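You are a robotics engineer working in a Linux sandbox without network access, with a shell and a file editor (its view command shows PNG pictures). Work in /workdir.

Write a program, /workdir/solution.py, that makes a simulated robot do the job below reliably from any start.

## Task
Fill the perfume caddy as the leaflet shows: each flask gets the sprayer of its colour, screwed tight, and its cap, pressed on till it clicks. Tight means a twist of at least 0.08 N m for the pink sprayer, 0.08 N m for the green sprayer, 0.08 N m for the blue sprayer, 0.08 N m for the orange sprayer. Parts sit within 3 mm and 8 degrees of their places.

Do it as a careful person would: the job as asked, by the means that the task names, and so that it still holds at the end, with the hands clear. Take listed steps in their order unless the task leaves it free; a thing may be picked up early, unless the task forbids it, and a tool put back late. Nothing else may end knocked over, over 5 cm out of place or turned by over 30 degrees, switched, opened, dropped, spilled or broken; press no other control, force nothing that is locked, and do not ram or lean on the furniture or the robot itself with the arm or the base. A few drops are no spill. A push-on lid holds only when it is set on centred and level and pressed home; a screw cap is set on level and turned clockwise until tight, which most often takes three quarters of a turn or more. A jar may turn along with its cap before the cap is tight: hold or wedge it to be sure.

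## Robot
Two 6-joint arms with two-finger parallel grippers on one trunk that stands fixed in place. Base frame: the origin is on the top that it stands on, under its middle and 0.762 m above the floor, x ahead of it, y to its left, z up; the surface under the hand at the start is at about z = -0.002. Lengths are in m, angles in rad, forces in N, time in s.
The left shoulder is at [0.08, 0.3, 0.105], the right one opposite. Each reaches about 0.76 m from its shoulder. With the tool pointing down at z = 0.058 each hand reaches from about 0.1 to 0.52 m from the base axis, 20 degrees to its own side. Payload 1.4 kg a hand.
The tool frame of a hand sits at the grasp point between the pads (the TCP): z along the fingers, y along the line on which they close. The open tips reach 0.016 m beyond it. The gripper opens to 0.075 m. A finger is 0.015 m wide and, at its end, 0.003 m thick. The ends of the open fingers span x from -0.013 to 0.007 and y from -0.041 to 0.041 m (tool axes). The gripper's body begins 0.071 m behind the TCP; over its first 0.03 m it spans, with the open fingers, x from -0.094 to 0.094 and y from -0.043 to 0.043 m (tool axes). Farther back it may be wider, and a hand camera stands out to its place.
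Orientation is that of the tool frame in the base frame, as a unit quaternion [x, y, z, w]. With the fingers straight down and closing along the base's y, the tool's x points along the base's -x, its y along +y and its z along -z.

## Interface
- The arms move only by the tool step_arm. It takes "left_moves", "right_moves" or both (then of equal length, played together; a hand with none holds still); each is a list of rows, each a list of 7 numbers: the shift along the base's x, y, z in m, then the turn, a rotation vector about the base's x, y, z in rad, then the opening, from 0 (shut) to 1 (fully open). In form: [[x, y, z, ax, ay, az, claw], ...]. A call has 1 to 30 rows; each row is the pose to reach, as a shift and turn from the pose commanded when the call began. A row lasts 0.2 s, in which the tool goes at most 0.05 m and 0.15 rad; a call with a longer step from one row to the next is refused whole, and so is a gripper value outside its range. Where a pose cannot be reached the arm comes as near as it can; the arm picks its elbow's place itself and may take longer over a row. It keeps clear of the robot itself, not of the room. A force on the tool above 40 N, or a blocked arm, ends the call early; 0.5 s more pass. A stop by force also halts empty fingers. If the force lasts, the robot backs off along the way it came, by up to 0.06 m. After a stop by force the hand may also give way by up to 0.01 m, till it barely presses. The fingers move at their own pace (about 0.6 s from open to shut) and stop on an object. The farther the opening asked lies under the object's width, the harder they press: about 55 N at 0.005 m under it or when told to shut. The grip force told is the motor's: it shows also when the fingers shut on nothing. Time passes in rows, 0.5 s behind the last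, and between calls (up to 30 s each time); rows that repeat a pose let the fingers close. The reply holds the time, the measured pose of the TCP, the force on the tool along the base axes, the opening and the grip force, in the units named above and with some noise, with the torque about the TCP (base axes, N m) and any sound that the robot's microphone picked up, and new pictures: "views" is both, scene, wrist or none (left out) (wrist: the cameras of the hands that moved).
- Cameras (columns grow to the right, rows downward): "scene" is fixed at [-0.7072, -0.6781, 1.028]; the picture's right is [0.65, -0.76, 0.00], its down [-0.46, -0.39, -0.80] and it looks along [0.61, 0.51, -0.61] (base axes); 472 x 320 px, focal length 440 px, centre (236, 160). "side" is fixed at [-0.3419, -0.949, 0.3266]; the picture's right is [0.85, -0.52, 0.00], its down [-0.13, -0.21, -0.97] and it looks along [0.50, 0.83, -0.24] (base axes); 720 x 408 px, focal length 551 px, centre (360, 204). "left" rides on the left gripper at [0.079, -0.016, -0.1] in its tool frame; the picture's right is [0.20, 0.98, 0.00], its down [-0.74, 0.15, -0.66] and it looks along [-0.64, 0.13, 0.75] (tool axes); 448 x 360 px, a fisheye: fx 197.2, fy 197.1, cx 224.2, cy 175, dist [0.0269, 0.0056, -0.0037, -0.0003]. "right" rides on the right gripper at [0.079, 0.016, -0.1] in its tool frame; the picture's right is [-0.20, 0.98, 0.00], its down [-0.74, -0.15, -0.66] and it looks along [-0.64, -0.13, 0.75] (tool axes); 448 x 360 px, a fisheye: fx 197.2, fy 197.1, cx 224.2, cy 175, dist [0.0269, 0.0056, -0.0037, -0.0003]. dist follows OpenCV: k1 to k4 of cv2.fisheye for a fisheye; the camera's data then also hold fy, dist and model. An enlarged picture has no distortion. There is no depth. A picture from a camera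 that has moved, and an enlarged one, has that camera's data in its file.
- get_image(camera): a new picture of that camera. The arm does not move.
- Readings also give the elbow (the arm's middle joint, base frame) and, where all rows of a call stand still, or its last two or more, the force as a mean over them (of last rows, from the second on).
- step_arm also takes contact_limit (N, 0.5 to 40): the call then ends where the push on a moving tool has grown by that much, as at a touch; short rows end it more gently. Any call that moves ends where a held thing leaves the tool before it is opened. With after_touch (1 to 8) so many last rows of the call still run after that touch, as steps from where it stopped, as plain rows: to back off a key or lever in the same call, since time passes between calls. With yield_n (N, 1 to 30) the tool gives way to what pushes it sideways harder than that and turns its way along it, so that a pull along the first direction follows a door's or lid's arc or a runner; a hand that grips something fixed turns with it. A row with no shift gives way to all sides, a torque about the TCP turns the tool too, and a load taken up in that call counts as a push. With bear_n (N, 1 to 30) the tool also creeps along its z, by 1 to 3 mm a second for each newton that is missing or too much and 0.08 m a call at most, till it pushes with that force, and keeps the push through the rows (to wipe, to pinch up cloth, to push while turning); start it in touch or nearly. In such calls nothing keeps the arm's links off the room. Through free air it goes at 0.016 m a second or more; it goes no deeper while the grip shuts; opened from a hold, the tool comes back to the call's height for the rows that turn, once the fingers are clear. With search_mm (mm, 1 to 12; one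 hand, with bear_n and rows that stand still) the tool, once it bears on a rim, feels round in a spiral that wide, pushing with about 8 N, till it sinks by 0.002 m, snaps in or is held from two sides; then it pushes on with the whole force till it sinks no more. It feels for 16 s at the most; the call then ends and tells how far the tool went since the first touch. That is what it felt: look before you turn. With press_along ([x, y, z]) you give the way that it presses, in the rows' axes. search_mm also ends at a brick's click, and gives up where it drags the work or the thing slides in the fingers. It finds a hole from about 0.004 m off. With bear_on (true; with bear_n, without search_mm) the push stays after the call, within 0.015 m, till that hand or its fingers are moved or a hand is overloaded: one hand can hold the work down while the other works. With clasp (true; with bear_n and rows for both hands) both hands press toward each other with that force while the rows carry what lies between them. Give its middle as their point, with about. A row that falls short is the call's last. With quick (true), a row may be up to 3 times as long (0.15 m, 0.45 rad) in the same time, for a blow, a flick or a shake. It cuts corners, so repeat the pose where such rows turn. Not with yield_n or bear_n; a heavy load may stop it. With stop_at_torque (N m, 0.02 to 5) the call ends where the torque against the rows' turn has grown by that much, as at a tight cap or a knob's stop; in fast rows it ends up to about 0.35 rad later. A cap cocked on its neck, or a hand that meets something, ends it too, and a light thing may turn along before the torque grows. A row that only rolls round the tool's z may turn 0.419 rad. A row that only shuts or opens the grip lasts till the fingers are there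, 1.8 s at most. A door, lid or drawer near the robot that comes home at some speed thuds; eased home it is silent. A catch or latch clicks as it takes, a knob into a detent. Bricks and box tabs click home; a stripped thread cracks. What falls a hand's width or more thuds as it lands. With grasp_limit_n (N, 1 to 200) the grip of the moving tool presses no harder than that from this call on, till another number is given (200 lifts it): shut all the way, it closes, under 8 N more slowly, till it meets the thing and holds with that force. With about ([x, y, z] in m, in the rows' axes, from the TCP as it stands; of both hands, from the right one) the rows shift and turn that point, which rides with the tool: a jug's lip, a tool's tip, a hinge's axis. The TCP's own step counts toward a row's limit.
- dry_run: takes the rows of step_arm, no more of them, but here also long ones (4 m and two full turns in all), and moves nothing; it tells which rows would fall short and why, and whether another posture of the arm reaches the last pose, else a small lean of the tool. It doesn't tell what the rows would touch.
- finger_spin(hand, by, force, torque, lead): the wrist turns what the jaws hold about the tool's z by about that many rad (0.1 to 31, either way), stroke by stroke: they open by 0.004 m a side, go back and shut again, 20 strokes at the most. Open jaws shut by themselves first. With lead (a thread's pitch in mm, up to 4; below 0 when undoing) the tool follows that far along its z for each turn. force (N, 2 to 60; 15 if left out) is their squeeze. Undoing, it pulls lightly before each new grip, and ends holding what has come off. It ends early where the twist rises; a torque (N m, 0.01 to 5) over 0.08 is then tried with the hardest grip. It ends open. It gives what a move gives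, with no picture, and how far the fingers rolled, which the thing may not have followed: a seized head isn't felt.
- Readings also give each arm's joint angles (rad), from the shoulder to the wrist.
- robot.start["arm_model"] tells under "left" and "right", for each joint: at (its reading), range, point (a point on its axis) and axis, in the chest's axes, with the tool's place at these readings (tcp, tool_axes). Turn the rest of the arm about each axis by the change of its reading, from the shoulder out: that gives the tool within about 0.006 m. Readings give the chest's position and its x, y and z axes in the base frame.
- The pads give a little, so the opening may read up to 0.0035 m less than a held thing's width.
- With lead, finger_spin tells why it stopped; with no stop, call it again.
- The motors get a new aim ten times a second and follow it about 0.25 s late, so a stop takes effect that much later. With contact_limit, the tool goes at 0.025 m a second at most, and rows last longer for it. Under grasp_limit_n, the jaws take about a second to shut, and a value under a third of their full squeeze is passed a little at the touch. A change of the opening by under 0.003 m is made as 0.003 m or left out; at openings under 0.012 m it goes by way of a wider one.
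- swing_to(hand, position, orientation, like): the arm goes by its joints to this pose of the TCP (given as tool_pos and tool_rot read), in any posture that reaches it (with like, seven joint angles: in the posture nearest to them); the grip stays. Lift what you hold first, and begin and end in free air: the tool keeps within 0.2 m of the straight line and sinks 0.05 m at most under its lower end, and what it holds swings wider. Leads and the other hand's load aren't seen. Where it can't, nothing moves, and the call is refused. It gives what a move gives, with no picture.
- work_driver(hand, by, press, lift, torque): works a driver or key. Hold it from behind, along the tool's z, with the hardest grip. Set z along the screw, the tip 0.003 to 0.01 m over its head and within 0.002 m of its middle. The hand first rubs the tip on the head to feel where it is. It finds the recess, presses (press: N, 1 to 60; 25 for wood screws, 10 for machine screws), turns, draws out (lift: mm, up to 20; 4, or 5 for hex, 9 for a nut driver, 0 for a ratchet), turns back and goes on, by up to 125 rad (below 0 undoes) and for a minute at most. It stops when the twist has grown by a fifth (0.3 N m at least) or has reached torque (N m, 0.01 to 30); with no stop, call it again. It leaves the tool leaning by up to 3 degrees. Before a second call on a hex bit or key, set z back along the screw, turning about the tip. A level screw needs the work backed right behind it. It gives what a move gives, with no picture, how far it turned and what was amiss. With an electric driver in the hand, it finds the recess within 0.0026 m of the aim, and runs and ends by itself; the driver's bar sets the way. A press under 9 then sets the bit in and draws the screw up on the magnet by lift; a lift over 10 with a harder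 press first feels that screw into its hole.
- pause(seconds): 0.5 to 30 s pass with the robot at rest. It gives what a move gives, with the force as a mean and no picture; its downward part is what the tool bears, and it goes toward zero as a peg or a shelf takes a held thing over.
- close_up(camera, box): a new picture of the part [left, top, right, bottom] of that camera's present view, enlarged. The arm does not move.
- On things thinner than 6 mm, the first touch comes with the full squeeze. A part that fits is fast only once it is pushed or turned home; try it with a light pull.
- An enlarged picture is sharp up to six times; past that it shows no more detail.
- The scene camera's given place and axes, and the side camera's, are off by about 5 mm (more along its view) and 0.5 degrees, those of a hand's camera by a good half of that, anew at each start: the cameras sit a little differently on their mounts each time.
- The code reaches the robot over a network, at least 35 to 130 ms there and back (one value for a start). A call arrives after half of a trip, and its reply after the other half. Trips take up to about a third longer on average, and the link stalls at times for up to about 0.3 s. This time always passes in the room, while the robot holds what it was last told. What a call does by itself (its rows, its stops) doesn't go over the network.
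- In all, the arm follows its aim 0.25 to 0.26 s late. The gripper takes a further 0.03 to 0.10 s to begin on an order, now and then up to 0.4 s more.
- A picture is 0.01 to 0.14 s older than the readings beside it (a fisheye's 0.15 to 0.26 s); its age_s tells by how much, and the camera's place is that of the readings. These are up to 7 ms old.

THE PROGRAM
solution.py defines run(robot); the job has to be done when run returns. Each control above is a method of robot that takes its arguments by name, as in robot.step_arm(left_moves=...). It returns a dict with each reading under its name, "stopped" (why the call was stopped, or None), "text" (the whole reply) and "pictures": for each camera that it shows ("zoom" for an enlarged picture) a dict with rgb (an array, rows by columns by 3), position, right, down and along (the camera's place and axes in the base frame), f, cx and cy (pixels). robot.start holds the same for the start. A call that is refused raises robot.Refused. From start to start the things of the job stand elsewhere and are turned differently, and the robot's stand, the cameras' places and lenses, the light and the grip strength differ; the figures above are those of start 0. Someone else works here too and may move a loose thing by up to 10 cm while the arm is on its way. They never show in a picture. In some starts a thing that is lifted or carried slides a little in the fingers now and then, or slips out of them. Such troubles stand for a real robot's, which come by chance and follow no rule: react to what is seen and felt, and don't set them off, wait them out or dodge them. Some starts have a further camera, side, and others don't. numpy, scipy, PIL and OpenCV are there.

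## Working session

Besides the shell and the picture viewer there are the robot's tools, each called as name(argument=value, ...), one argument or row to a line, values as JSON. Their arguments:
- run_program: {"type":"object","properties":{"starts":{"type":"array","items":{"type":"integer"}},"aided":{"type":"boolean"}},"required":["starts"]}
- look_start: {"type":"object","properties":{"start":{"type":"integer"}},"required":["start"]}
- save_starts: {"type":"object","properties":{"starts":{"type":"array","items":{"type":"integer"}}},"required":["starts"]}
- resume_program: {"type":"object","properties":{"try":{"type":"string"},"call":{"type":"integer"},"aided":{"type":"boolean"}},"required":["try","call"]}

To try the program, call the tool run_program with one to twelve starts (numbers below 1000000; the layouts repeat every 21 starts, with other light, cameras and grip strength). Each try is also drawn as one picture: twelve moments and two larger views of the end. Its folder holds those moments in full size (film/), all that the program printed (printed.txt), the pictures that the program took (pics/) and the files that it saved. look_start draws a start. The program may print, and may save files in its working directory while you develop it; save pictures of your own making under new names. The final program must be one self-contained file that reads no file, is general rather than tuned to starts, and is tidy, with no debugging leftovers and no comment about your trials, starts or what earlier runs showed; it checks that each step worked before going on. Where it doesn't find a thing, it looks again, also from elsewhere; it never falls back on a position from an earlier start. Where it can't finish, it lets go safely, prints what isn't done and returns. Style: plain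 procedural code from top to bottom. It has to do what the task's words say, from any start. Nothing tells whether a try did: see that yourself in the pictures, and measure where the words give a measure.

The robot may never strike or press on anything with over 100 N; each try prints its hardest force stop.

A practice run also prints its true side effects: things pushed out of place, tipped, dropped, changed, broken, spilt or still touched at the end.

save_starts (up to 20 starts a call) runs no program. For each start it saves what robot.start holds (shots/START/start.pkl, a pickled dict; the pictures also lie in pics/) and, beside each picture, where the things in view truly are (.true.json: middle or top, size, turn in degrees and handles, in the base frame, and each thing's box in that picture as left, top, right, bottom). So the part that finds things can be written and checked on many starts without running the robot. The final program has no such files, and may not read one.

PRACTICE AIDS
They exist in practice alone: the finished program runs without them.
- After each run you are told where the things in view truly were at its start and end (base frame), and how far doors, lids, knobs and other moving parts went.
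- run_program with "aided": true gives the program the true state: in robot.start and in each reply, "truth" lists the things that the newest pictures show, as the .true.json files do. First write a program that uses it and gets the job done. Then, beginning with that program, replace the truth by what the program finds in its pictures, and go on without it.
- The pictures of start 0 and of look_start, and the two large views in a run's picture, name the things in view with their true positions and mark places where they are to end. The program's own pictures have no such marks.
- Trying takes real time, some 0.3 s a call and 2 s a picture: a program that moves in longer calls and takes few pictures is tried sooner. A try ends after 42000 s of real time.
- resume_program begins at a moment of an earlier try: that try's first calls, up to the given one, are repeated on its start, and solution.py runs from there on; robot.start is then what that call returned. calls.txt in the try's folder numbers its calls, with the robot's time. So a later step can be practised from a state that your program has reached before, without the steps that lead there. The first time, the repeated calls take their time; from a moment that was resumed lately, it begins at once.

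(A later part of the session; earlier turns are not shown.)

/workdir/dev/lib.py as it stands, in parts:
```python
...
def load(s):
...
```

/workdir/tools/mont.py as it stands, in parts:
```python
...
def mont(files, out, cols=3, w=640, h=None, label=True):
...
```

```bash
cd /workdir && cat src/04_shapes.py src/05_edges.py dev/lib.py
```

```text
# ---------------------------------------------------------------- shapes (given in mm)

COLOURS = ("pink", "green", "blue", "orange")
PAINTS = (None, *COLOURS, "white", "black", "gold", "steel", "purple")


def box(x, y, z):
    return grid(x, y, z).reshape(-1, 3).astype(float)


def lathe(*profile, at=(0, 0), sides=24):
    """Corners of the body of revolution with the given (radius, height) pairs."""
    angles = np.arange(sides) * 2 * np.pi / sides
    return np.array([(at[0] + r * np.cos(a), at[1] + r * np.sin(a), z) for r, z in profile for a in angles])


def solid(corners, paint=None, opaque=True, spacing=3.0):
    """A convex piece. Its edge samples hold a point, a direction and both faces' normals."""
    corners = np.asarray(corners, float) * MM
    hull = ConvexHull(corners)
    samples = [np.zeros((0, 4, 3))]
    for (face, corner), other in np.ndenumerate(hull.neighbors):
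        first, second = hull.equations[[face, other], :3]
        if spacing and other > face and first @ second < 0.9999:
            a, b = corners[np.delete(hull.simplices[face], corner)]
            count = max(1, round(norm(b - a) / (spacing * MM)))
            if norm(b - a) > 0.3 * MM:
                samples.append([(a + (b - a) * (k + 0.5) / count, unit(b - a), first, second) for k in range(count)])
    middle = (corners.min(0) + corners.max(0)) / 2
    return Record(corners=corners, planes=np.unique(hull.equations.round(7) + 0.0, axis=0), paint=paint,
                  opaque=opaque, samples=np.vstack(samples), middle=middle, radius=norm(corners - middle).max())


def marking(corners, facing=1, spacing=3.0):
    """A flat outline on a top or bottom face, such as the mouth of a hole."""
    piece = solid(np.vstack([corners, corners - 0.02 * Z]), None, False, spacing)
    piece.samples = piece.samples[piece.samples[:, 2:, 2].max(1) > 0.9]
    piece.samples[:, 2:] = unit(facing * Z + 0.35 * np.cross(piece.samples[:, 1:2], [Z, -Z]))
    return piece


def make_body(name, solids, pose=np.eye(4), **more):
    counts = [len(piece.samples) for piece in solids]
    corners = np.vstack([piece.corners for piece in solids])
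    return Record(name=name, solids=solids, pose=pose, corners=corners, radius=norm(corners).max(),
                  samples=np.vstack([piece.samples for piece in solids]),
                  opaque=np.repeat([piece.opaque for piece in solids], counts),
                  paints=np.repeat([PAINTS.index(piece.paint) for piece in solids], counts), **more)


def placed(body, pose):
    return Record(**{**vars(body), "pose": pose})


def flask_solids(colour):
    label = box((14.1, 14.2), (-11, 11), (-0.55, 13.45))
    return [solid(box((-14, 14), (-14, 14), (-34, 24.5)), opaque=False, spacing=0),
            solid(lathe((7.3, 24.5), (7.3, 34)), opaque=False, spacing=0),
            solid(box((-11.6, 11.6), (-11.6, 11.6), (-26.5, 17.7)), colour),
            *[solid(label @ turn(Z, k * np.pi / 2), "white") for k in range(4)]]


def sprayer_solids(colour):
    return [solid(lathe((10.9, -8), (10.9, 8)), colour),
            solid(lathe((6.5, 8), (6.5, 21), (5.5, 22), sides=16), "steel"),
            solid(lathe((1.6, -54), (1.6, -8), sides=14), "white")]


def cap_solids(colour):
    return [solid(lathe((12.55, -13.6), (12.55, 12.6), (11.3, 14)), colour),
            *[marking(lathe(rim), facing=-1) for rim in ((8.1, -13.6), (6.6, -12.3))]]


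def funnel_solids(_):
    return [solid(lathe((16, -18), (16, -8.6), (3, 5.3), sides=36), "steel"),
            solid(lathe((3.05, 5.3), (3.05, 18), sides=14))]


def dropper_solids(_):
    return [solid(lathe((8.5, -5.3), (8.5, 5.6)), "gold"),
            solid(lathe((5.7, 5.6), (6.6, 10), (6.6, 22), (5.8, 25), (4.2, 26.7), (1, 27.5), sides=16), "black"),
            solid(lathe((3.6, -26.5), (3.6, -5.3), sides=14))]


POCKETS = dict(zip(COLOURS, (-117.0, -57.0, 3.0, 63.0)))
BOSS, HOLE = (120.0, -19.9), (120.0, 25.5)
BOARD_TOP, TABLE_TOP = -28, -34
STANDS = [(-382, 105, 22), (-307, 105, 22), (-112, 105, 22), (-37, 105, 22), (113, 105, -4)]


def caddy_solids():
    return [solid(box((-147.0, 147.3), (-42.7, 42.7), (BOARD_TOP + 1, -0.7)), "white", spacing=8),
            solid(lathe((13, 0), (13, 5), (11, 7), at=BOSS), "gold"),
            *[marking(lathe(rim, at=HOLE, sides=16)) for rim in ((5.7, 0), (4.15, -1.5))],
            *[marking(box((x - half, x + half), (-half, half), (z,)), spacing=5)
              for x in POCKETS.values() for half, z in ((16.2, 0), (14.7, -1.5))]]


def board_solids():
    corners = [lathe((12, TABLE_TOP), (12, BOARD_TOP), at=(x, y), sides=12)
               for x in (-490.5, 305.5) for y in (-93, 133)]
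    return [solid(np.vstack(corners), "purple", spacing=16),
            *[solid(box((x - 14, x + 14), (y - 14, y + 14), (BOARD_TOP, top)), spacing=8) for x, y, top in STANDS],
            *[marking(lathe((3, top - 1), at=(x, y), sides=12)) for x, y, top in STANDS[:4]]]


def finger_piece(*sections):
    """Corners of a finger's stretch from (z, x of its slanted edge, thickness) sections."""
    return np.vstack([box((back, 7), (0, thickness), (z,)) for z, back, thickness in sections])


FINGER_SECTIONS = [(16, -4, 3), (-15, -33, 8), (-35, -57, 16), (-48, -95, 23), (-68, -95, 23)]
FINGERS = [make_body("finger", [solid(finger_piece(*pair) * [1, side, 1], "black")
                                for pair in zip(FINGER_SECTIONS, FINGER_SECTIONS[1:])]) for side in (-1, 1)]
PALM = make_body("palm", [solid(box((-90, 9), (-45, 45), (-86, -66))),
                          solid(lathe((30, -190), (30, -86), at=(-44, 0), sides=12)),
                          solid(box((-91, -70), (-20, 20), (-113, -86)))])


def hand_bodies(pose, width):
    return [placed(PALM, pose)] + [placed(finger, pose @ frame(side * width / 2 * Y))
                                   for finger, side in zip(FINGERS, (-1, 1))]


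def hidden(points, eye, bodies, margin=-0.25 * MM):
    """Which points have a body, grown by the margin, between them and the eye."""
    covered = np.zeros(len(points), bool)
    for body in bodies:
        start, origin = to_local(body.pose, points), to_local(body.pose, eye)
        way = origin - start
        for piece in body.solids:
            if not piece.opaque:
                continue
            share = np.clip(dot(piece.middle - start, way) / dot(way, way), 0, 1)
            near = ~covered & (norm(start + share[:, None] * way - piece.middle) < piece.radius + margin)
            if near.any():
                height = start[near] @ piece.planes[:, :3].T + piece.planes[:, 3] - margin
                rate = way[near] @ piece.planes[:, :3].T + 1e-12
                enter = np.where(rate < 0, -height / rate, 0).max(1)
                covered[near] = np.where(rate > 0, -height / rate, 1).min(1) > np.maximum(enter, 0)
    return covered


# ---------------------------------------------------------------- matching shapes to pictures

def own_hand(view):
    return hand_bodies(view.pose @ invert(view.arm.mount), view.width)


def outline(view, body, others=()):
    """The body's edge samples that the view shows, with their directions across the edges."""
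    eye = view.pose[:3, 3]
    points, along, first, second = np.moveaxis(body.samples @ body.pose[:3, :3].T, 1, 0)
    points = points + body.pose[:3, 3]
    sight = unit(eye - points)
    facing = (dot(first, sight) > 0).astype(int) + (dot(second, sight) > 0)
    shown = ((facing == 1) | (facing == 2) & (dot(first, second) < 0.85)) & (np.abs(dot(along, sight)) < 0.95)
    shown &= in_picture(view, points)
    shown[shown] = ~hidden((points + 2 * MM * sight * ~body.opaque[:, None])[shown], eye, [body, *others])
    shown[shown] = ~hidden(points[shown], eye, own_hand(view), 1.5 * MM)
    across = unit(np.cross(along, sight))
    across *= np.sign(dot(across, first + second))[:, None]
    return Record(points=points[shown], along=along[shown], across=across[shown], index=np.flatnonzero(shown),
                  paints=np.where(facing == 1, body.paints, 0)[shown],
                  grain=(norm(eye - points) / view.lens["f"])[shown])


STEPS = np.linspace(-1, 1, 49)


def edge_profiles(view, edges, reach):
    """How much the picture looks like the edge, at STEPS of the reach across each sample."""
    middle = project(view, edges.points)
    across = project(view, edges.points + edges.across * reach) - middle
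    along = project(view, edges.points + edges.along * 0.5 * MM) - middle
    pixels = middle[:, None] + across[:, None] * STEPS[:, None]
    rgb = np.mean([look_up(view.rgb, pixels + k * along[:, None]) for k in (-1, 0, 1)], 0, dtype=np.float32)
    blur = max(1.0, 0.7 * np.median(edges.grain) / (reach * (STEPS[1] - STEPS[0])))
    slope = norm(ndimage.gaussian_filter1d(np.log(rgb + 15), blur, axis=1, order=1, mode="nearest")) * 2.5 * blur
    before, after = np.roll(slope, 1, 1), np.roll(slope, -1, 1)
    peak = (slope > before) & (slope >= after) & (np.abs(STEPS) < 0.99)
    edges.offsets = reach * (STEPS + peak * (STEPS[1] - STEPS[0]) * (after - before) / (4 * slope - 2 * (after + before) + 1e-9))
    edges.strength = peak * slope ** 2 / (slope ** 2 + 0.12 ** 2 + (0.3 * slope.max(1, keepdims=True)) ** 2)
    return edges


def gather_edges(views, body, reach, others=()):
    found = []
    for number, view in enumerate(views):
        edges = outline(view, body, others)
        if len(edges.points) > 5:
            edges.view = np.full(len(edges.points), number)
            found.append(vars(edge_profiles(view, edges, reach)))
    return Record(**{key: np.concatenate([each[key] for each in found]) for key in found[0]}) if found else None


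def nearest_edges(edges, expected, tolerance):
    """Offset and weight of the best picture edge near where each sample is expected."""
    tolerance = np.hypot(tolerance, 0.7 * edges.grain)
    merit = edges.strength * np.exp(-0.5 * ((edges.offsets - expected[:, None]) / tolerance[:, None]) ** 2)
    best = np.arange(len(merit)), merit.argmax(1)
    return edges.offsets[best], merit[best]


def edge_noise(edges):
    return 4 * np.hypot(0.15 * MM, 0.4 * edges.grain)


def levers(edges, origin):
    return np.c_[edges.across, np.cross(edges.points - origin, edges.across)]


def refine(body, views, spread, reaches=(4 * MM, 2 * MM), others=()):
    """Moves the body onto the edges in the views, about as far as the spread allows."""
    prior, support = body.pose, 0.0
    for reach in reaches:
        edges = gather_edges(views, body, reach, others)
        if edges is None:
            return 0.0
        slopes, step = levers(edges, body.pose[:3, 3]), np.zeros(6)
        for tolerance in np.geomspace(0.5, 0.12, 10) * reach:
            offsets, merit = nearest_edges(edges, slopes @ step, tolerance)
            weighted = slopes.T * merit / edge_noise(edges) ** 2
            step = np.linalg.solve(weighted @ slopes + np.diag(spread ** -2.0),
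                                   weighted @ offsets - difference(body.pose, prior) / spread ** 2)
        body.pose, support = nudged(body.pose, step), merit.mean()
    return support
import glob,pickle,sys,time,os
try: os.remove("/tmp/m.png")
except OSError: pass
sys.path.insert(0,'/workdir/tools'); from mont import mont
for _f in sorted(glob.glob('/workdir/src/*.py')): exec(compile(open(_f).read(),_f,'exec'))
np.set_printoptions(suppress=True,precision=2,linewidth=200)
STARTS=eval(os.environ.get("ST","[s for s in range(20) if s!=17]"))
def load(s):
    D=pickle.load(open(f'/workdir/data/s{s}.pkl','rb'))
    robot=Record(start=D['start'])
    arms={n:make_arm(robot,n) for n in('left','right')}
    views=[]
    for d in D['views']:
        a=arms[d['arm']]; a.driven=d['q']; a.width=d['width']
        v=make_view(a,d['lens']); v.tag=d['tag']; v.q=d['q']; v.stop=(d['arm'],d['stop']); v.other=d['other']; views.append(v)
    return arms,views,D['truth']
def loadc(s,key='c'):
    arms,views,T=load(s); C=pickle.load(open(f'/workdir/data/{key}{s}.pkl','rb')); ids=list(dict.fromkeys(v.stop for v in views))
    for v in views: v.pose=C['P'][ids.index(v.stop)]
    for k,a in enumerate(arms.values()):
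        if key=='f': a.mount=nudged(C['mount'][k],C['x'][14*k+6:14*k+12])
        else: set_calibration(a,C['cal'][k])
    return arms,views,T
def draw(v,bodies,others=(),scale=1,crop=None):
    im=cv2.resize((255*(v.rgb[...,::-1]/255.)**.75).astype(np.uint8),None,fx=scale,fy=scale,interpolation=cv2.INTER_CUBIC)
    for b in bodies:
        e=outline(v,b,others)
        for u in (project(v,e.points)+.5)*scale-.5: cv2.circle(im,tuple((u*8).round().astype(int)),7,(0,255,255),-1,cv2.LINE_AA,3)
    if crop is not None:
        u=project(v,to_world(bodies[0].pose,bodies[0].corners))*scale; lo=np.clip(u.min(0)-crop,0,np.array(im.shape[1::-1])-9).astype(int); hi=np.maximum(u.max(0)+crop,lo+8).astype(int); im=im[lo[1]:hi[1],lo[0]:hi[0]]
    return im
def kind_of(n): return n.split()[-1]
def truth_pose(t):
    k=kind_of(t['name']); R=turn(Z,t['yaw']*DEG)
    if k=='caddy': return frame([*t['centre'][:2],np.mean([t["foot_top_z"][0]+.028,t["centre"][2]+.0105,t["foot_top_z"][1]-.007])],R)
    return frame(t['centre'],R)
def local_edges(views,body,reach,others=()):
    e=gather_edges(views,body,reach,others)
    if e is None: return None
    e.points=to_local(body.pose,e.points); e.across=e.across@body.pose[:3,:3]; return e
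def cat_edges(L):
    L=[vars(e) for e in L if e is not None]; return Record(**{k:np.concatenate([e[k] for e in L]) for k in L[0]})
def sub_edges(e,m): return Record(**{k:v[m] for k,v in vars(e).items()})
def extents(body,E,tols=(1.5,1,.7,.5,.4,.3,.3,.3)):
    own=np.repeat(np.arange(len(body.solids)),[len(p.samples) for p in body.solids])[E.index]
    for k,p in enumerate(body.solids):
        e=sub_edges(E,own==k)
        if len(e.points)<10: continue
        half=np.ptp(p.corners,axis=0)/2; J=np.c_[e.across,e.across*(e.points-p.middle)/half*(half>.0003)]; x=np.zeros(6)
        for tol in np.repeat(tols,3):
            o,m=nearest_edges(e,J@x,tol*MM); w=J.T*m/edge_noise(e)**2; x=np.linalg.solve(w@J+np.eye(6)*1e6,w@o)
        print(k,p.paint,len(o),'merit %.2f'%m.mean(),'mid',(p.middle+x[:3])*1000,'half',(half+x[3:])*1000,'z',(p.middle[2]+x[2]+np.r_[-1,1]*(half[2]+x[5]))*1000)
def tomo(items,rr,zz,square=False,res=.1,span=8):
    """items: (view,pose). Edge energy over (r,z) in mm."""
    R=np.arange(*rr,res)*MM; H=np.arange(*zz,res)*MM; acc=np.zeros((len(H),len(R))); G=grid(H,R)
    for v,pose in items:
        im=cv2.GaussianBlur(np.log(v.rgb.astype(np.float32)+15),(0,0),1.0); eye=to_local(pose,v.pose[:3,3])
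        for k in range(24):
            a=(k//6*90 if square else k*15)*DEG; u=np.r_[np.cos(a),np.sin(a),0]; t=np.cross(Z,u)
            p=u*R.mean()+Z*H.mean()+(t*(k%6-2.5)/2.5*span*MM if square else 0); ac=unit(np.cross(t,eye-p))
            if not in_picture(v,to_world(pose,p)) or abs(unit(eye-p)@t)>.9: continue
            ss=np.arange(-400,401)*.1*MM; pts=to_world(pose,p+ss[:,None]*ac); pr=look_up(im,project(v,pts))
            g=norm(ndimage.gaussian_filter1d(pr,1,axis=0,order=1)); g=g*((g>np.roll(g,1))&(g>=np.roll(g,-1)))*in_picture(v,pts); g=ndimage.gaussian_filter1d(g**2/(g**2+.025**2),1.2)
            acc+=np.interp((G[...,1]-R.mean())*(ac@u)+(G[...,0]-H.mean())*ac[2],ss,g)
    acc=acc-.7*cv2.GaussianBlur(acc,(0,0),6); im=(np.clip(acc/np.percentile(acc,99.9),0,1)*255).astype(np.uint8)[::-1]
    pk=(acc==ndimage.maximum_filter(acc,9))&(acc>.3*acc.max()); print([(round(float(r)*1000,1),round(float(z)*1000,1),round(float(w/acc.max()),1)) for w,(z,r) in sorted(zip(acc[pk],G[pk].tolist()),reverse=True)[:8]])
    return cv2.applyColorMap(im,cv2.COLORMAP_INFERNO)
```

```bash
cd /workdir && cat dev/cal1.py dev/cal2.py dev/cal3.py dev/survey_collect.py dev/fitparts.py tools/par.sh tools/mont.py
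```

```text
exec(open('/workdir/dev/lib.py').read())
FINGER=[np.array([(7,0,16),(-4,0,16),(7,3,16),(-4,3,16),(7,0,-20),(7,10,-20),(-38,0,-20),(-38,10,-20)])*MM,
        np.array([(7,0,-20),(7,10,-20),(-38,0,-20),(-38,10,-20),(7,0,-42),(7,20,-42),(-70,0,-42),(-70,20,-42)])*MM,
        np.array([(7,0,-42),(7,20,-42),(-70,0,-42),(-70,20,-42),(-95,0,-47),(-95,22,-47),(7,23,-50),(7,0,-70),(7,23,-70),(-95,0,-70),(-95,23,-70)])*MM]
def box2(lo,hi): return grid(*zip(lo,hi)).reshape(-1,3)
def hand_hulls(w):
    return [(f+[0,w/2,0])*[1,s,1] for f in FINGER for s in(-1,1)]+[box2((-90,-46,-88),(9,46,-62))*MM,box2((-75,-29,-190),(-15,29,-88))*MM]
def dense(h):
    t=np.linspace(0,1,5)[:,None,None,None]; return (h[:,None]*t+h[None]*(1-t)).reshape(-1,3)
def clear_mask(v,margin):
    m=np.ones(v.rgb.shape[:2],np.uint8); mt=camera_mount(v.arm,v.arm.calibration)
    for h in hand_hulls(v.width):
        cv2.fillConvexPoly(m,cv2.convexHull(np.clip(to_pixels(v.lens,to_local(mt,dense(h))),-3e4,3e4).astype(np.int32)),0)
    if v.lens.get('model')=='fisheye':
        m[norm(grid(np.arange(m.shape[0])-v.lens['cy'],np.arange(m.shape[1])-v.lens['cx']))>224]=0
    return (cv2.distanceTransform(m,cv2.DIST_L2,3)>margin*v.lens['f']).astype(np.uint8)
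def features(v,ct=0.02):
    sift=cv2.SIFT_create(500,contrastThreshold=ct,enable_precise_upscale=True)
    k,d=sift.detectAndCompute(cv2.cvtColor(v.rgb,cv2.COLOR_RGB2GRAY),clear_mask(v,0.05))
    if not len(k): return np.zeros((0,132),np.float32)
    size=np.array([a.size for a in k])
    return np.c_[to_rays(v.lens,np.array([a.pt for a in k])),(0.15+0.06*size)/v.lens['f'],np.sqrt(d/d.sum(1,keepdims=True))].astype(np.float32)[size/v.lens['f']<0.05]
def get_stops(views,tags=('wide','tile')):
    stops={}
    for v in views:
        s=stops.setdefault(v.stop,Record(arm=v.arm,q=v.q,views=[],slack=np.zeros(6),pose=v.pose)); s.views.append(v)
    for s in stops.values(): s.F=np.vstack([features(v) for v in s.views if v.tag in tags])
    return list(stops.values())
def match(stops):
    off=np.cumsum([0]+[len(s.F) for s in stops]); M=[]
    for i,a in enumerate(stops):
        for j,b in enumerate(stops[:i]):
            S=a.F[:,4:]@b.F[:,4:].T; k=np.arange(len(S)); best=S.argmax(1); mutual=S.argmax(0)[best]==k
            s1=S[k,best]; S[k,best]=0; ok=mutual&(1-s1<0.62*(1-S.max(1)))
            M.append(np.c_[off[i]+k[ok],off[j]+best[ok]])
    return np.vstack(M)
if __name__=='__main__':
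  for s in STARTS:
    arms,views,T=load(s); t=time.time(); stops=get_stops(views); t1=time.time(); M=match(stops)
    print(s,np.mean([len(a.F) for a in stops]),len(M),round(t1-t,1),round(time.time()-t1,1),flush=True)
    pickle.dump(([a.F[:,:4] for a in stops],M),open(f'/workdir/data/m{s}.pkl','wb'))
    if s==0: mont([(v.rgb*(0.5+0.5*clear_mask(v,0.001))[...,None]+np.array([60,0,0])*(1-clear_mask(v,0.001))[...,None]).astype(np.uint8)[...,::-1] for v in views[:3]],'/tmp/m.png',3,500)
_n=__name__; __name__='x'; exec(open('/workdir/dev/cal1.py').read()); __name__=_n
SLACK=np.array([.08,.05,.05,.06,.08,.08])*DEG
def setup(s):
    arms,views,T=load(s); F,M=pickle.load(open(f'/workdir/data/m{s}.pkl','rb')); stops={}
    for v in views:
        st=stops.setdefault(v.stop,Record(arm=v.arm,q=v.q,views=[])); st.views.append(v)
    stops=list(stops.values())
    return arms,views,T,stops,np.vstack(F).astype(float),np.repeat(np.arange(len(F)),[len(f) for f in F]),M
def poses_of(arms,stops,x):
    n=len(stops); out=np.zeros((n,4,4)); Q=np.array([s.q for s in stops])+x[28:].reshape(n,6)
    for k,a in enumerate(arms.values()):
        m=np.array([s.arm is a for s in stops]); out[m]=camera_pose(a,Q[m],x[14*k:14*k+14])
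    return out
def chain(arms,stops,x):
    n=len(stops); P0=poses_of(arms,stops,x); J=np.zeros((n,6,len(x)))
    for k in range(28): J[:,:,k]=difference(poses_of(arms,stops,x+1e-6*np.eye(len(x))[k]),P0)/1e-6
    for k in range(6):
        J[np.arange(n),:,28+6*np.arange(n)+k]=J[:,:,k]+J[:,:,14+k]
    return P0,J.reshape(6*n,-1)
def blocks(vals,idx,count):
    # vals (m,r,c) at block column idx
    return sparse.bsr_matrix((vals,idx,np.arange(len(idx)+1)),shape=(len(idx)*vals.shape[1],count*vals.shape[2])).tocsr()
def skew(v): return np.cross(np.eye(3),v[...,None,:])
def pairwise(arms,stops,F,own,M):
    n=len(stops); mean=np.r_[CALIBRATION_MEAN,CALIBRATION_MEAN,np.zeros(6*n)]; W=np.r_[CALIBRATION_SPREAD,CALIBRATION_SPREAD,np.tile(SLACK,n)]**-2.
    x=mean.copy(); I,J=own[M.T]; sig=np.hypot(*F[M.T,3]); mult=np.sqrt(np.bincount(M.ravel())[M].mean(1))
    for sc in list(np.geomspace(.06,.001,14))+[0]*5:
        P,C=chain(arms,stops,x)
        a=(P[I,:3,:3]@F[M[:,0],:3,None])[...,0]; b=(P[J,:3,:3]@F[M[:,1],:3,None])[...,0]; t=P[J,:3,3]-P[I,:3,3]
        N=np.sqrt((dot(np.cross(a,t),np.cross(a,t))+dot(np.cross(b,t),np.cross(b,t)))/2)[:,None]
        g=np.cross(a,b)/N; e=dot(g,t); g-=unit(t)*dot(g,unit(t))[:,None]
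        s2=np.hypot(sig,sc); w=1/(1+(e/s2/2)**2)/s2/mult
        A=blocks((np.c_[-g,np.cross(a,np.cross(b,t))/N]*w[:,None])[:,None],I,n)+blocks((np.c_[g,np.cross(b,np.cross(t,a))/N]*w[:,None])[:,None],J,n)
        H=C.T@(A.T@A).toarray()@C+np.diag(W)
        x=x-np.linalg.solve(H,C.T@(A.T@(e*w))+W*(x-mean))
    return x,np.linalg.inv(H),e/sig,a,b,P
def full(arms,stops,F,own,M,x):
    n=len(stops); mean=np.r_[CALIBRATION_MEAN,CALIBRATION_MEAN,np.zeros(6*n)]; W=np.r_[CALIBRATION_SPREAD,CALIBRATION_SPREAD,np.tile(SLACK,n)]**-2.
    _,lab=connected_components(sparse.coo_matrix((np.ones(len(M)),M.T),shape=(len(F),)*2),directed=False)
    use=np.bincount(lab)[lab]>=3; _,pi=np.unique(lab[use],return_inverse=True); vi=own[use]; r=F[use,:3]; sig=F[use,3]; m=pi.max()+1
    w=np.ones(len(r))
    for it in range(12):
        P,C=chain(arms,stops,x); d=(P[vi,:3,:3]@r[...,None])[...,0]; c=P[vi,:3,3]
        Q=np.eye(3)-d[:,:,None]*d[:,None]
        B=blocks(Q*w[:,None,None],pi,m); V=np.zeros((m,3,3))+1e-3*np.eye(3); np.add.at(V,pi,Q*w[:,None,None]**2); Vi=blocks(np.linalg.inv(V),np.arange(m),m)
        Xp=(Vi@(B.T@(c*w[:,None]).ravel())).reshape(-1,3)
        u=Xp[pi]-c; e=(Q@u[...,None])[...,0]; depth=dot(u,d)
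        if it>=4:
            A=blocks(np.concatenate([-Q,Q@skew(u)],2)*w[:,None,None],vi,n); K=A.T@B
            H=C.T@(A.T@A-K@Vi@K.T).toarray()@C+np.diag(W)
            x=x-np.linalg.solve(H,C.T@(A.T@(e*w[:,None]).ravel())+W*(x-mean))
        z=norm(e)/np.maximum(depth,.05)/sig
        w=(depth>.05)/np.maximum(depth,.05)/sig/(1+(z/max(3,30*.5**it))**2)
    good=(np.bincount(pi,z<3)>=3)&(np.linalg.eigvalsh(V)[:,0]>1/.003**2)
    return x,np.linalg.inv(H),z,Xp[good]
def tcp_err(arms,x,x2):
    out=[]
    for k,a in enumerate(arms.values()):
        q=inverse(a,np.array([tool_pose([.3,-.1,.08],-1. if k==0 else .7,.4 if k==0 else 0),tool_pose([.3,.35*a.side,.03])]))
        out.append((forward(a,q+joint_error(a,q,x[14*k:14*k+14]))-forward(a,q+joint_error(a,q,x2[14*k:14*k+14])))[:,:3,3])
    return np.array(out).reshape(-1,3)*1000
if __name__=='__main__':
  R=[]
  for s in STARTS:
    arms,views,T,stops,F,own,M=setup(s); t=time.time()
    x,S,z,a,b,P=pairwise(arms,stops,F,own,M); t1=time.time()
    x2,S2,z2,Xp=full(arms,stops,F,own,M[np.abs(z)<3],x)
    sd=np.std([tcp_err(arms,y,x2) for y in np.random.default_rng(0).multivariate_normal(x2,S2,40)],0)
    print(s,'inl',(np.abs(z)<3).mean().round(2),np.median(np.abs(z)).round(2),np.median(z2).round(2),len(Xp),'d',norm(tcp_err(arms,x,x2)),'sd',sd[0],sd[2],'slack',x2[28:].reshape(-1,6).std(0)/DEG,round(t1-t,1),round(time.time()-t1,1))
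    R.append(x2[:28]); pickle.dump(dict(x=x2,x1=x,P=poses_of(arms,stops,x2),P1=poses_of(arms,stops,x),X=Xp),open(f'/workdir/data/c{s}.pkl','wb'))
  R=np.array(R).reshape(-1,2,14)/np.r_[[DEG]*6,[MM]*3,[DEG]*3,1,1]
  print(R.mean(0)); print(R.std(0))
_n3=__name__; __name__='x'; exec(open('/workdir/dev/cal2.py').read()); __name__=_n3
def pair_terms(P,F,own,M,sc):
    n=len(P); I,J=own[M.T]; sig=np.hypot(*F[M.T,3]); mult=np.sqrt(np.bincount(M.ravel())[M].mean(1))
    a=(P[I,:3,:3]@F[M[:,0],:3,None])[...,0]; b=(P[J,:3,:3]@F[M[:,1],:3,None])[...,0]; t=P[J,:3,3]-P[I,:3,3]
    N=np.sqrt((dot(np.cross(a,t),np.cross(a,t))+dot(np.cross(b,t),np.cross(b,t)))/2)[:,None]
    g=np.cross(a,b)/N; e=dot(g,t); g-=unit(t)*dot(g,unit(t))[:,None]
    s2=np.hypot(sig,sc); w=1/(1+(e/s2/2)**2)/s2/mult
    A=blocks((np.c_[-g,np.cross(a,np.cross(b,t))/N]*w[:,None])[:,None],I,n)+blocks((np.c_[g,np.cross(b,np.cross(t,a))/N]*w[:,None])[:,None],J,n)
    return (A.T@A).toarray(),A.T@(e*w)
def free_ba(s,P,rig,stops,F,own,M,reaches):
    n=len(P); P0=P.copy(); W=np.tile([.01]*3+[.02]*3,n)**-2.
    for reach in reaches:
        for st,p in zip(stops,P):
            for v in st.views: v.pose=p
        Es=[gather_edges([v for v in st.views if v.tag not in('tips','fingers')],rig,reach) for st in stops]; Pl=P.copy()
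        for tol in np.geomspace(.5,.12,5)*reach:
            H,g=pair_terms(P,F,own,M,0); d=difference(P,Pl); ms=[]
            for k,e in enumerate(Es):
                if e is None: continue
                J=-levers(e,Pl[k,:3,3]); o,m=nearest_edges(e,J@d[k],tol); w=J.T*m/edge_noise(e)**2; ms.append(m)
                H[6*k:6*k+6,6*k:6*k+6]+=w@J; g[6*k:6*k+6]+=w@(J@d[k]-o)
            P=nudged(P,-np.linalg.solve(H+np.diag(W),g+W*difference(P,P0).ravel()).reshape(n,6))
    for st,p in zip(stops,P):
        for v in st.views: v.pose=p
    return P,H,np.concatenate(ms).mean()
if __name__=='__main__':
    G=pickle.load(open('/workdir/data/caddy.pkl','rb')); ALL=[]
    for s in STARTS:
        arms,views,T,stops,F,own,M=setup(s); C=pickle.load(open(f'/workdir/data/c{s}.pkl','rb'))
        for k,a in enumerate(arms.values()): a.calibration=C['x'][14*k:14*k+14]
        for st,p in zip(stops,C['P']):
            for v in st.views: v.pose=p
        best=None
        for dx in(0,-.008,.008,-.016,.016):
          for dy in(0,-.01,.01):
            c=make_body('c',caddy_solids(),shifted(pickle.load(open(f'/workdir/data/f{s}.pkl','rb'))['rig'] if os.path.exists(f'/workdir/data/f{s}.pkl') else truth_pose(T['perfume caddy']),[dx,dy,0])); sc=refine(c,[v for v in views if v.tag=='wide'],np.r_[.01,.01,.005,.01,.01,.03],(8*MM,4*MM))
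            if best is None or sc>best[0]: best=(sc,c.pose)
            if best[0]>.55: break
          if best[0]>.55: break
        rig=make_body('rig',caddy_solids()+board_solids(),best[1]); refine(rig,[v for v in views if v.tag=='wide'],np.r_[.01,.01,.005,.01,.01,.03],(6*MM,4*MM))
        P,H,m=free_ba(s,C['P'],rig,stops,F,own,M,(6*MM,4*MM,3*MM))
        d=difference(P,C['P']); print(s,round(m,2),d[:,:3].std(0)*1000,d[:,3:].std(0)/DEG,flush=True)
        pickle.dump(dict(P=P,H=H,x=C['x'],rig=rig.pose,true=truth_pose(T['perfume caddy']),Q=[st.q for st in stops],left=[st.arm.name=='left' for st in stops],mount=[a.mount for a in arms.values()]),open(f'/workdir/data/f{s}.pkl','wb'))
        if s==3: mont([draw(v,[rig],scale=1.5) for v in views if v.tag=='tile' and v.stop[1] in(4,7,8)][:12],'/tmp/m.png',4,420)
import pickle
SURVEY = {
    "right": [(0.27, -0.30, 0.15, 0, 0), (0.22, -0.41, 0.15, -5, 0), (0.28, -0.46, 0.17, -60, -10),
              (0.36, -0.42, 0.15, -115, 20), (0.39, -0.44, 0.16, -10, -8), (0.37, -0.42, 0.15, 75, 10),
              (0.22, -0.43, 0.15, 65, 20), (0.30, -0.29, 0.15, 95, 25), (0.30, -0.13, 0.14, 135, 5),
              (0.26, -0.03, 0.17, 60, -10), (0.265, -0.04, 0.14, -35, 18), (0.24, -0.16, 0.17, 0, -8),
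              (0.29, -0.20, 0.14, -80, -15), (0.28, -0.27, 0.13, 30, 8)],
    "left": [(0.27, 0.30, 0.15, 0, 0), (0.21, 0.28, 0.15, 40, 0), (0.33, 0.28, 0.15, 100, 20),
             (0.34, 0.32, 0.17, -15, -8), (0.32, 0.30, 0.15, -95, 25), (0.22, 0.24, 0.15, -70, 0),
             (0.30, 0.12, 0.14, -135, 5), (0.27, -0.04, 0.16, -90, -15), (0.26, -0.07, 0.17, -45, -22),
             (0.26, 0.04, 0.135, 30, 18), (0.28, 0.14, 0.14, 65, -15), (0.24, 0.16, 0.15, -5, 0)],
}
def run(robot):
    arms={n:make_arm(robot,n) for n in('left','right')}
    out=[]; truth={}
    def note(T):
        for t in T: truth[t['name']+(str(round(t['centre'][1],2)) if 'polish' in t['name'] else '')]=t
    note(robot.start['truth'])
    parts=[t for t in robot.start['truth'][:14]]
    for a in arms.values():
        follow(a,inverse(a,line(tool(a),tool_pose([.25,.3*a.side,.15]))))
    for n in('right','left'):
        a=arms[n]
        for k,(x,y,z,look,lean) in enumerate(SURVEY[n]):
            s=follow(a,inverse(a,tool_pose([x,y,z],look*DEG,lean*DEG)))
            e=norm(tool(a)[:3,3]-[x,y,z])
            if s or e>.005: print(n,k,s,e)
            send(a,[a.command])
            r=robot.get_image(camera=n); note(r['truth'])
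            vs=[('wide',make_view(a,r['pictures'][n])),('tile',zoom_view(a,[100,8,230,160])),('tile',zoom_view(a,[218,8,348,160]))]
            c=[]
            for t in parts:
                u=project(vs[0][1],t['centre'])
                if 20<u[1]<150 and abs(u[0]-224)<120: c.append((norm(vs[0][1].pose[:3,3]-t['centre']),t['name'],t))
            for d,_,t in sorted(c)[:4]:
                v=view_of(a,np.array(t['centre'])+.035*np.r_[np.eye(3),-np.eye(3)])
                if v: vs.append((t['name'],v))
            o=arms['left' if n=='right' else 'right']
            for tag,v in vs: out.append(dict(tag=tag,arm=n,stop=k,q=v.q,width=v.width,lens=v.lens,reading=a.reading,other=o.driven))
        follow(a,inverse(a,tool_pose([.2,.36*a.side,.15],a.side*.4)))
    pickle.dump(dict(views=out,truth=truth,start=dict(robot.start)),open('survey.pkl','wb'))
# fit every part from its truth (in the kinematics-free frame f) -> data/pN.pkl
exec(open('/workdir/dev/lib.py').read())
SOL=dict(flask=flask_solids,sprayer=sprayer_solids,cap=cap_solids,funnel=funnel_solids,dropper=dropper_solids)
def part_body(n,pose=np.eye(4)): return make_body(n,SOL[kind_of(n)](n.split()[0]),pose)
def axis_frame(p,a):
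    x=unit(np.cross(Z,a)); return frame(p,np.c_[x,np.cross(a,x),a])
if __name__=='__main__':
  for s in STARTS:
    arms,views,T=loadc(s,'f'); F=pickle.load(open(f'data/f{s}.pkl','rb')); G=F['rig']@invert(F['true']); rig=make_body('rig',caddy_solids()+board_solids(),F['rig']); out={}
    old=pickle.load(open(f'data/p{s}.pkl','rb')) if os.path.exists(f'data/p{s}.pkl') and not os.environ.get('NEW') else None; o=[]
    for n,t in list(T.items())[:14]:
        c=to_world(G,t['centre']); V=[v for v in views if v.tag!='wide' and in_picture(v,c)]; V.sort(key=lambda v:norm(v.pose[:3,3]-c)/v.lens['f']); V=list({v.stop:v for v in V[::-1]}.values())
        V+=[v for v in views if v.tag=='wide' and in_picture(v,c) and norm(v.pose[:3,3]-c)<.35 and len(V)<3]
        b=part_body(n); mid=(b.corners[:,2].max()+b.corners[:,2].min())/2; y=t['yaw']*DEG; ti=t['tilt']*DEG
        if old: H=[old[n]]
        elif t['tilt']<2: H=[G@frame(t['centre'],turn(Z,y))@frame(-mid*Z)]
        else: H=[G@axis_frame(t['centre'],turn(Z,y+k*np.pi/8)@turn(Y,ti)@Z)@frame(-mid*Z) for k in range(16)]
        R=[]
        for h in H:
            b.pose=h; R.append((refine(b,V,np.r_[.003,.003,.001,.03,.03,.1],(4*MM,2.5*MM,2*MM)[bool(old):],[rig]),len(R),b.pose))
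        sc,k,out[n]=max(R); o.append('%s %.2f/%d %.1f'%(kind_of(n)[:2],sc,k,norm(to_world(out[n],mid*Z)-c)*1000))
    print(s,' '.join(o),flush=True); pickle.dump(out,open(f'data/p{s}.pkl','wb'))
#!/bin/bash
export OMP_NUM_THREADS=1 OPENBLAS_NUM_THREADS=1
ST=[0,1,2,3,4,5,6,7,8,9] python3 "$@" > /tmp/o1 2>&1 &
ST=[10,11,12,13,14,15,16,18,19] python3 "$@" > /tmp/o2 2>&1; wait; cat /tmp/o1 /tmp/o2
import sys, cv2, numpy as np, os
def mont(files, out, cols=3, w=640, h=None, label=True):
    ims=[]
    for f in files:
        a=cv2.imread(f) if isinstance(f,str) else f
        hh=h or w
        s=min(w/a.shape[1], hh/a.shape[0])
        a=cv2.resize(a,None,fx=s,fy=s,interpolation=cv2.INTER_CUBIC if s>1 else cv2.INTER_AREA)
        if label and isinstance(f,str): cv2.putText(a,os.path.basename(f)[:-4],(3,14),0,0.45,(0,255,255),1)
        ims.append(a)
    rows=[]
    for r in range(0,len(ims),cols):
        sub=ims[r:r+cols]; H=max(i.shape[0] for i in sub)
        row=np.zeros((H,w*cols,3),np.uint8)
        for k,i in enumerate(sub): row[:i.shape[0],k*w:k*w+i.shape[1]]=i[:,:w]
        rows.append(row)
    cv2.imwrite(out,np.vstack(rows))
if __name__=='__main__':
    mont(sys.argv[4:],sys.argv[1],int(sys.argv[2]),int(sys.argv[3]))
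```

View /workdir/start0/pics/000_side.png

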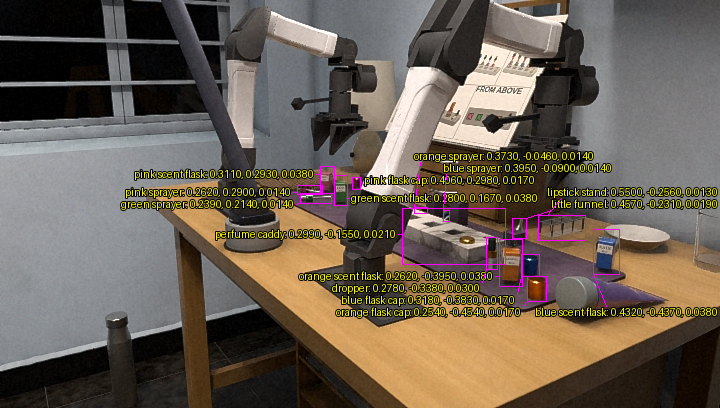

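```bash
cd /workdir && cat > /tmp/a.py <<'E'
exec(open('/workdir/dev/lib.py').read())
arms,views,T=load(4)
mont([v.rgb[:230,:,::-1] for v in views if v.tag=='wide'],'/tmp/m.png',5,380)
E
python3 /tmp/a.py
```

```text
(no output)
```

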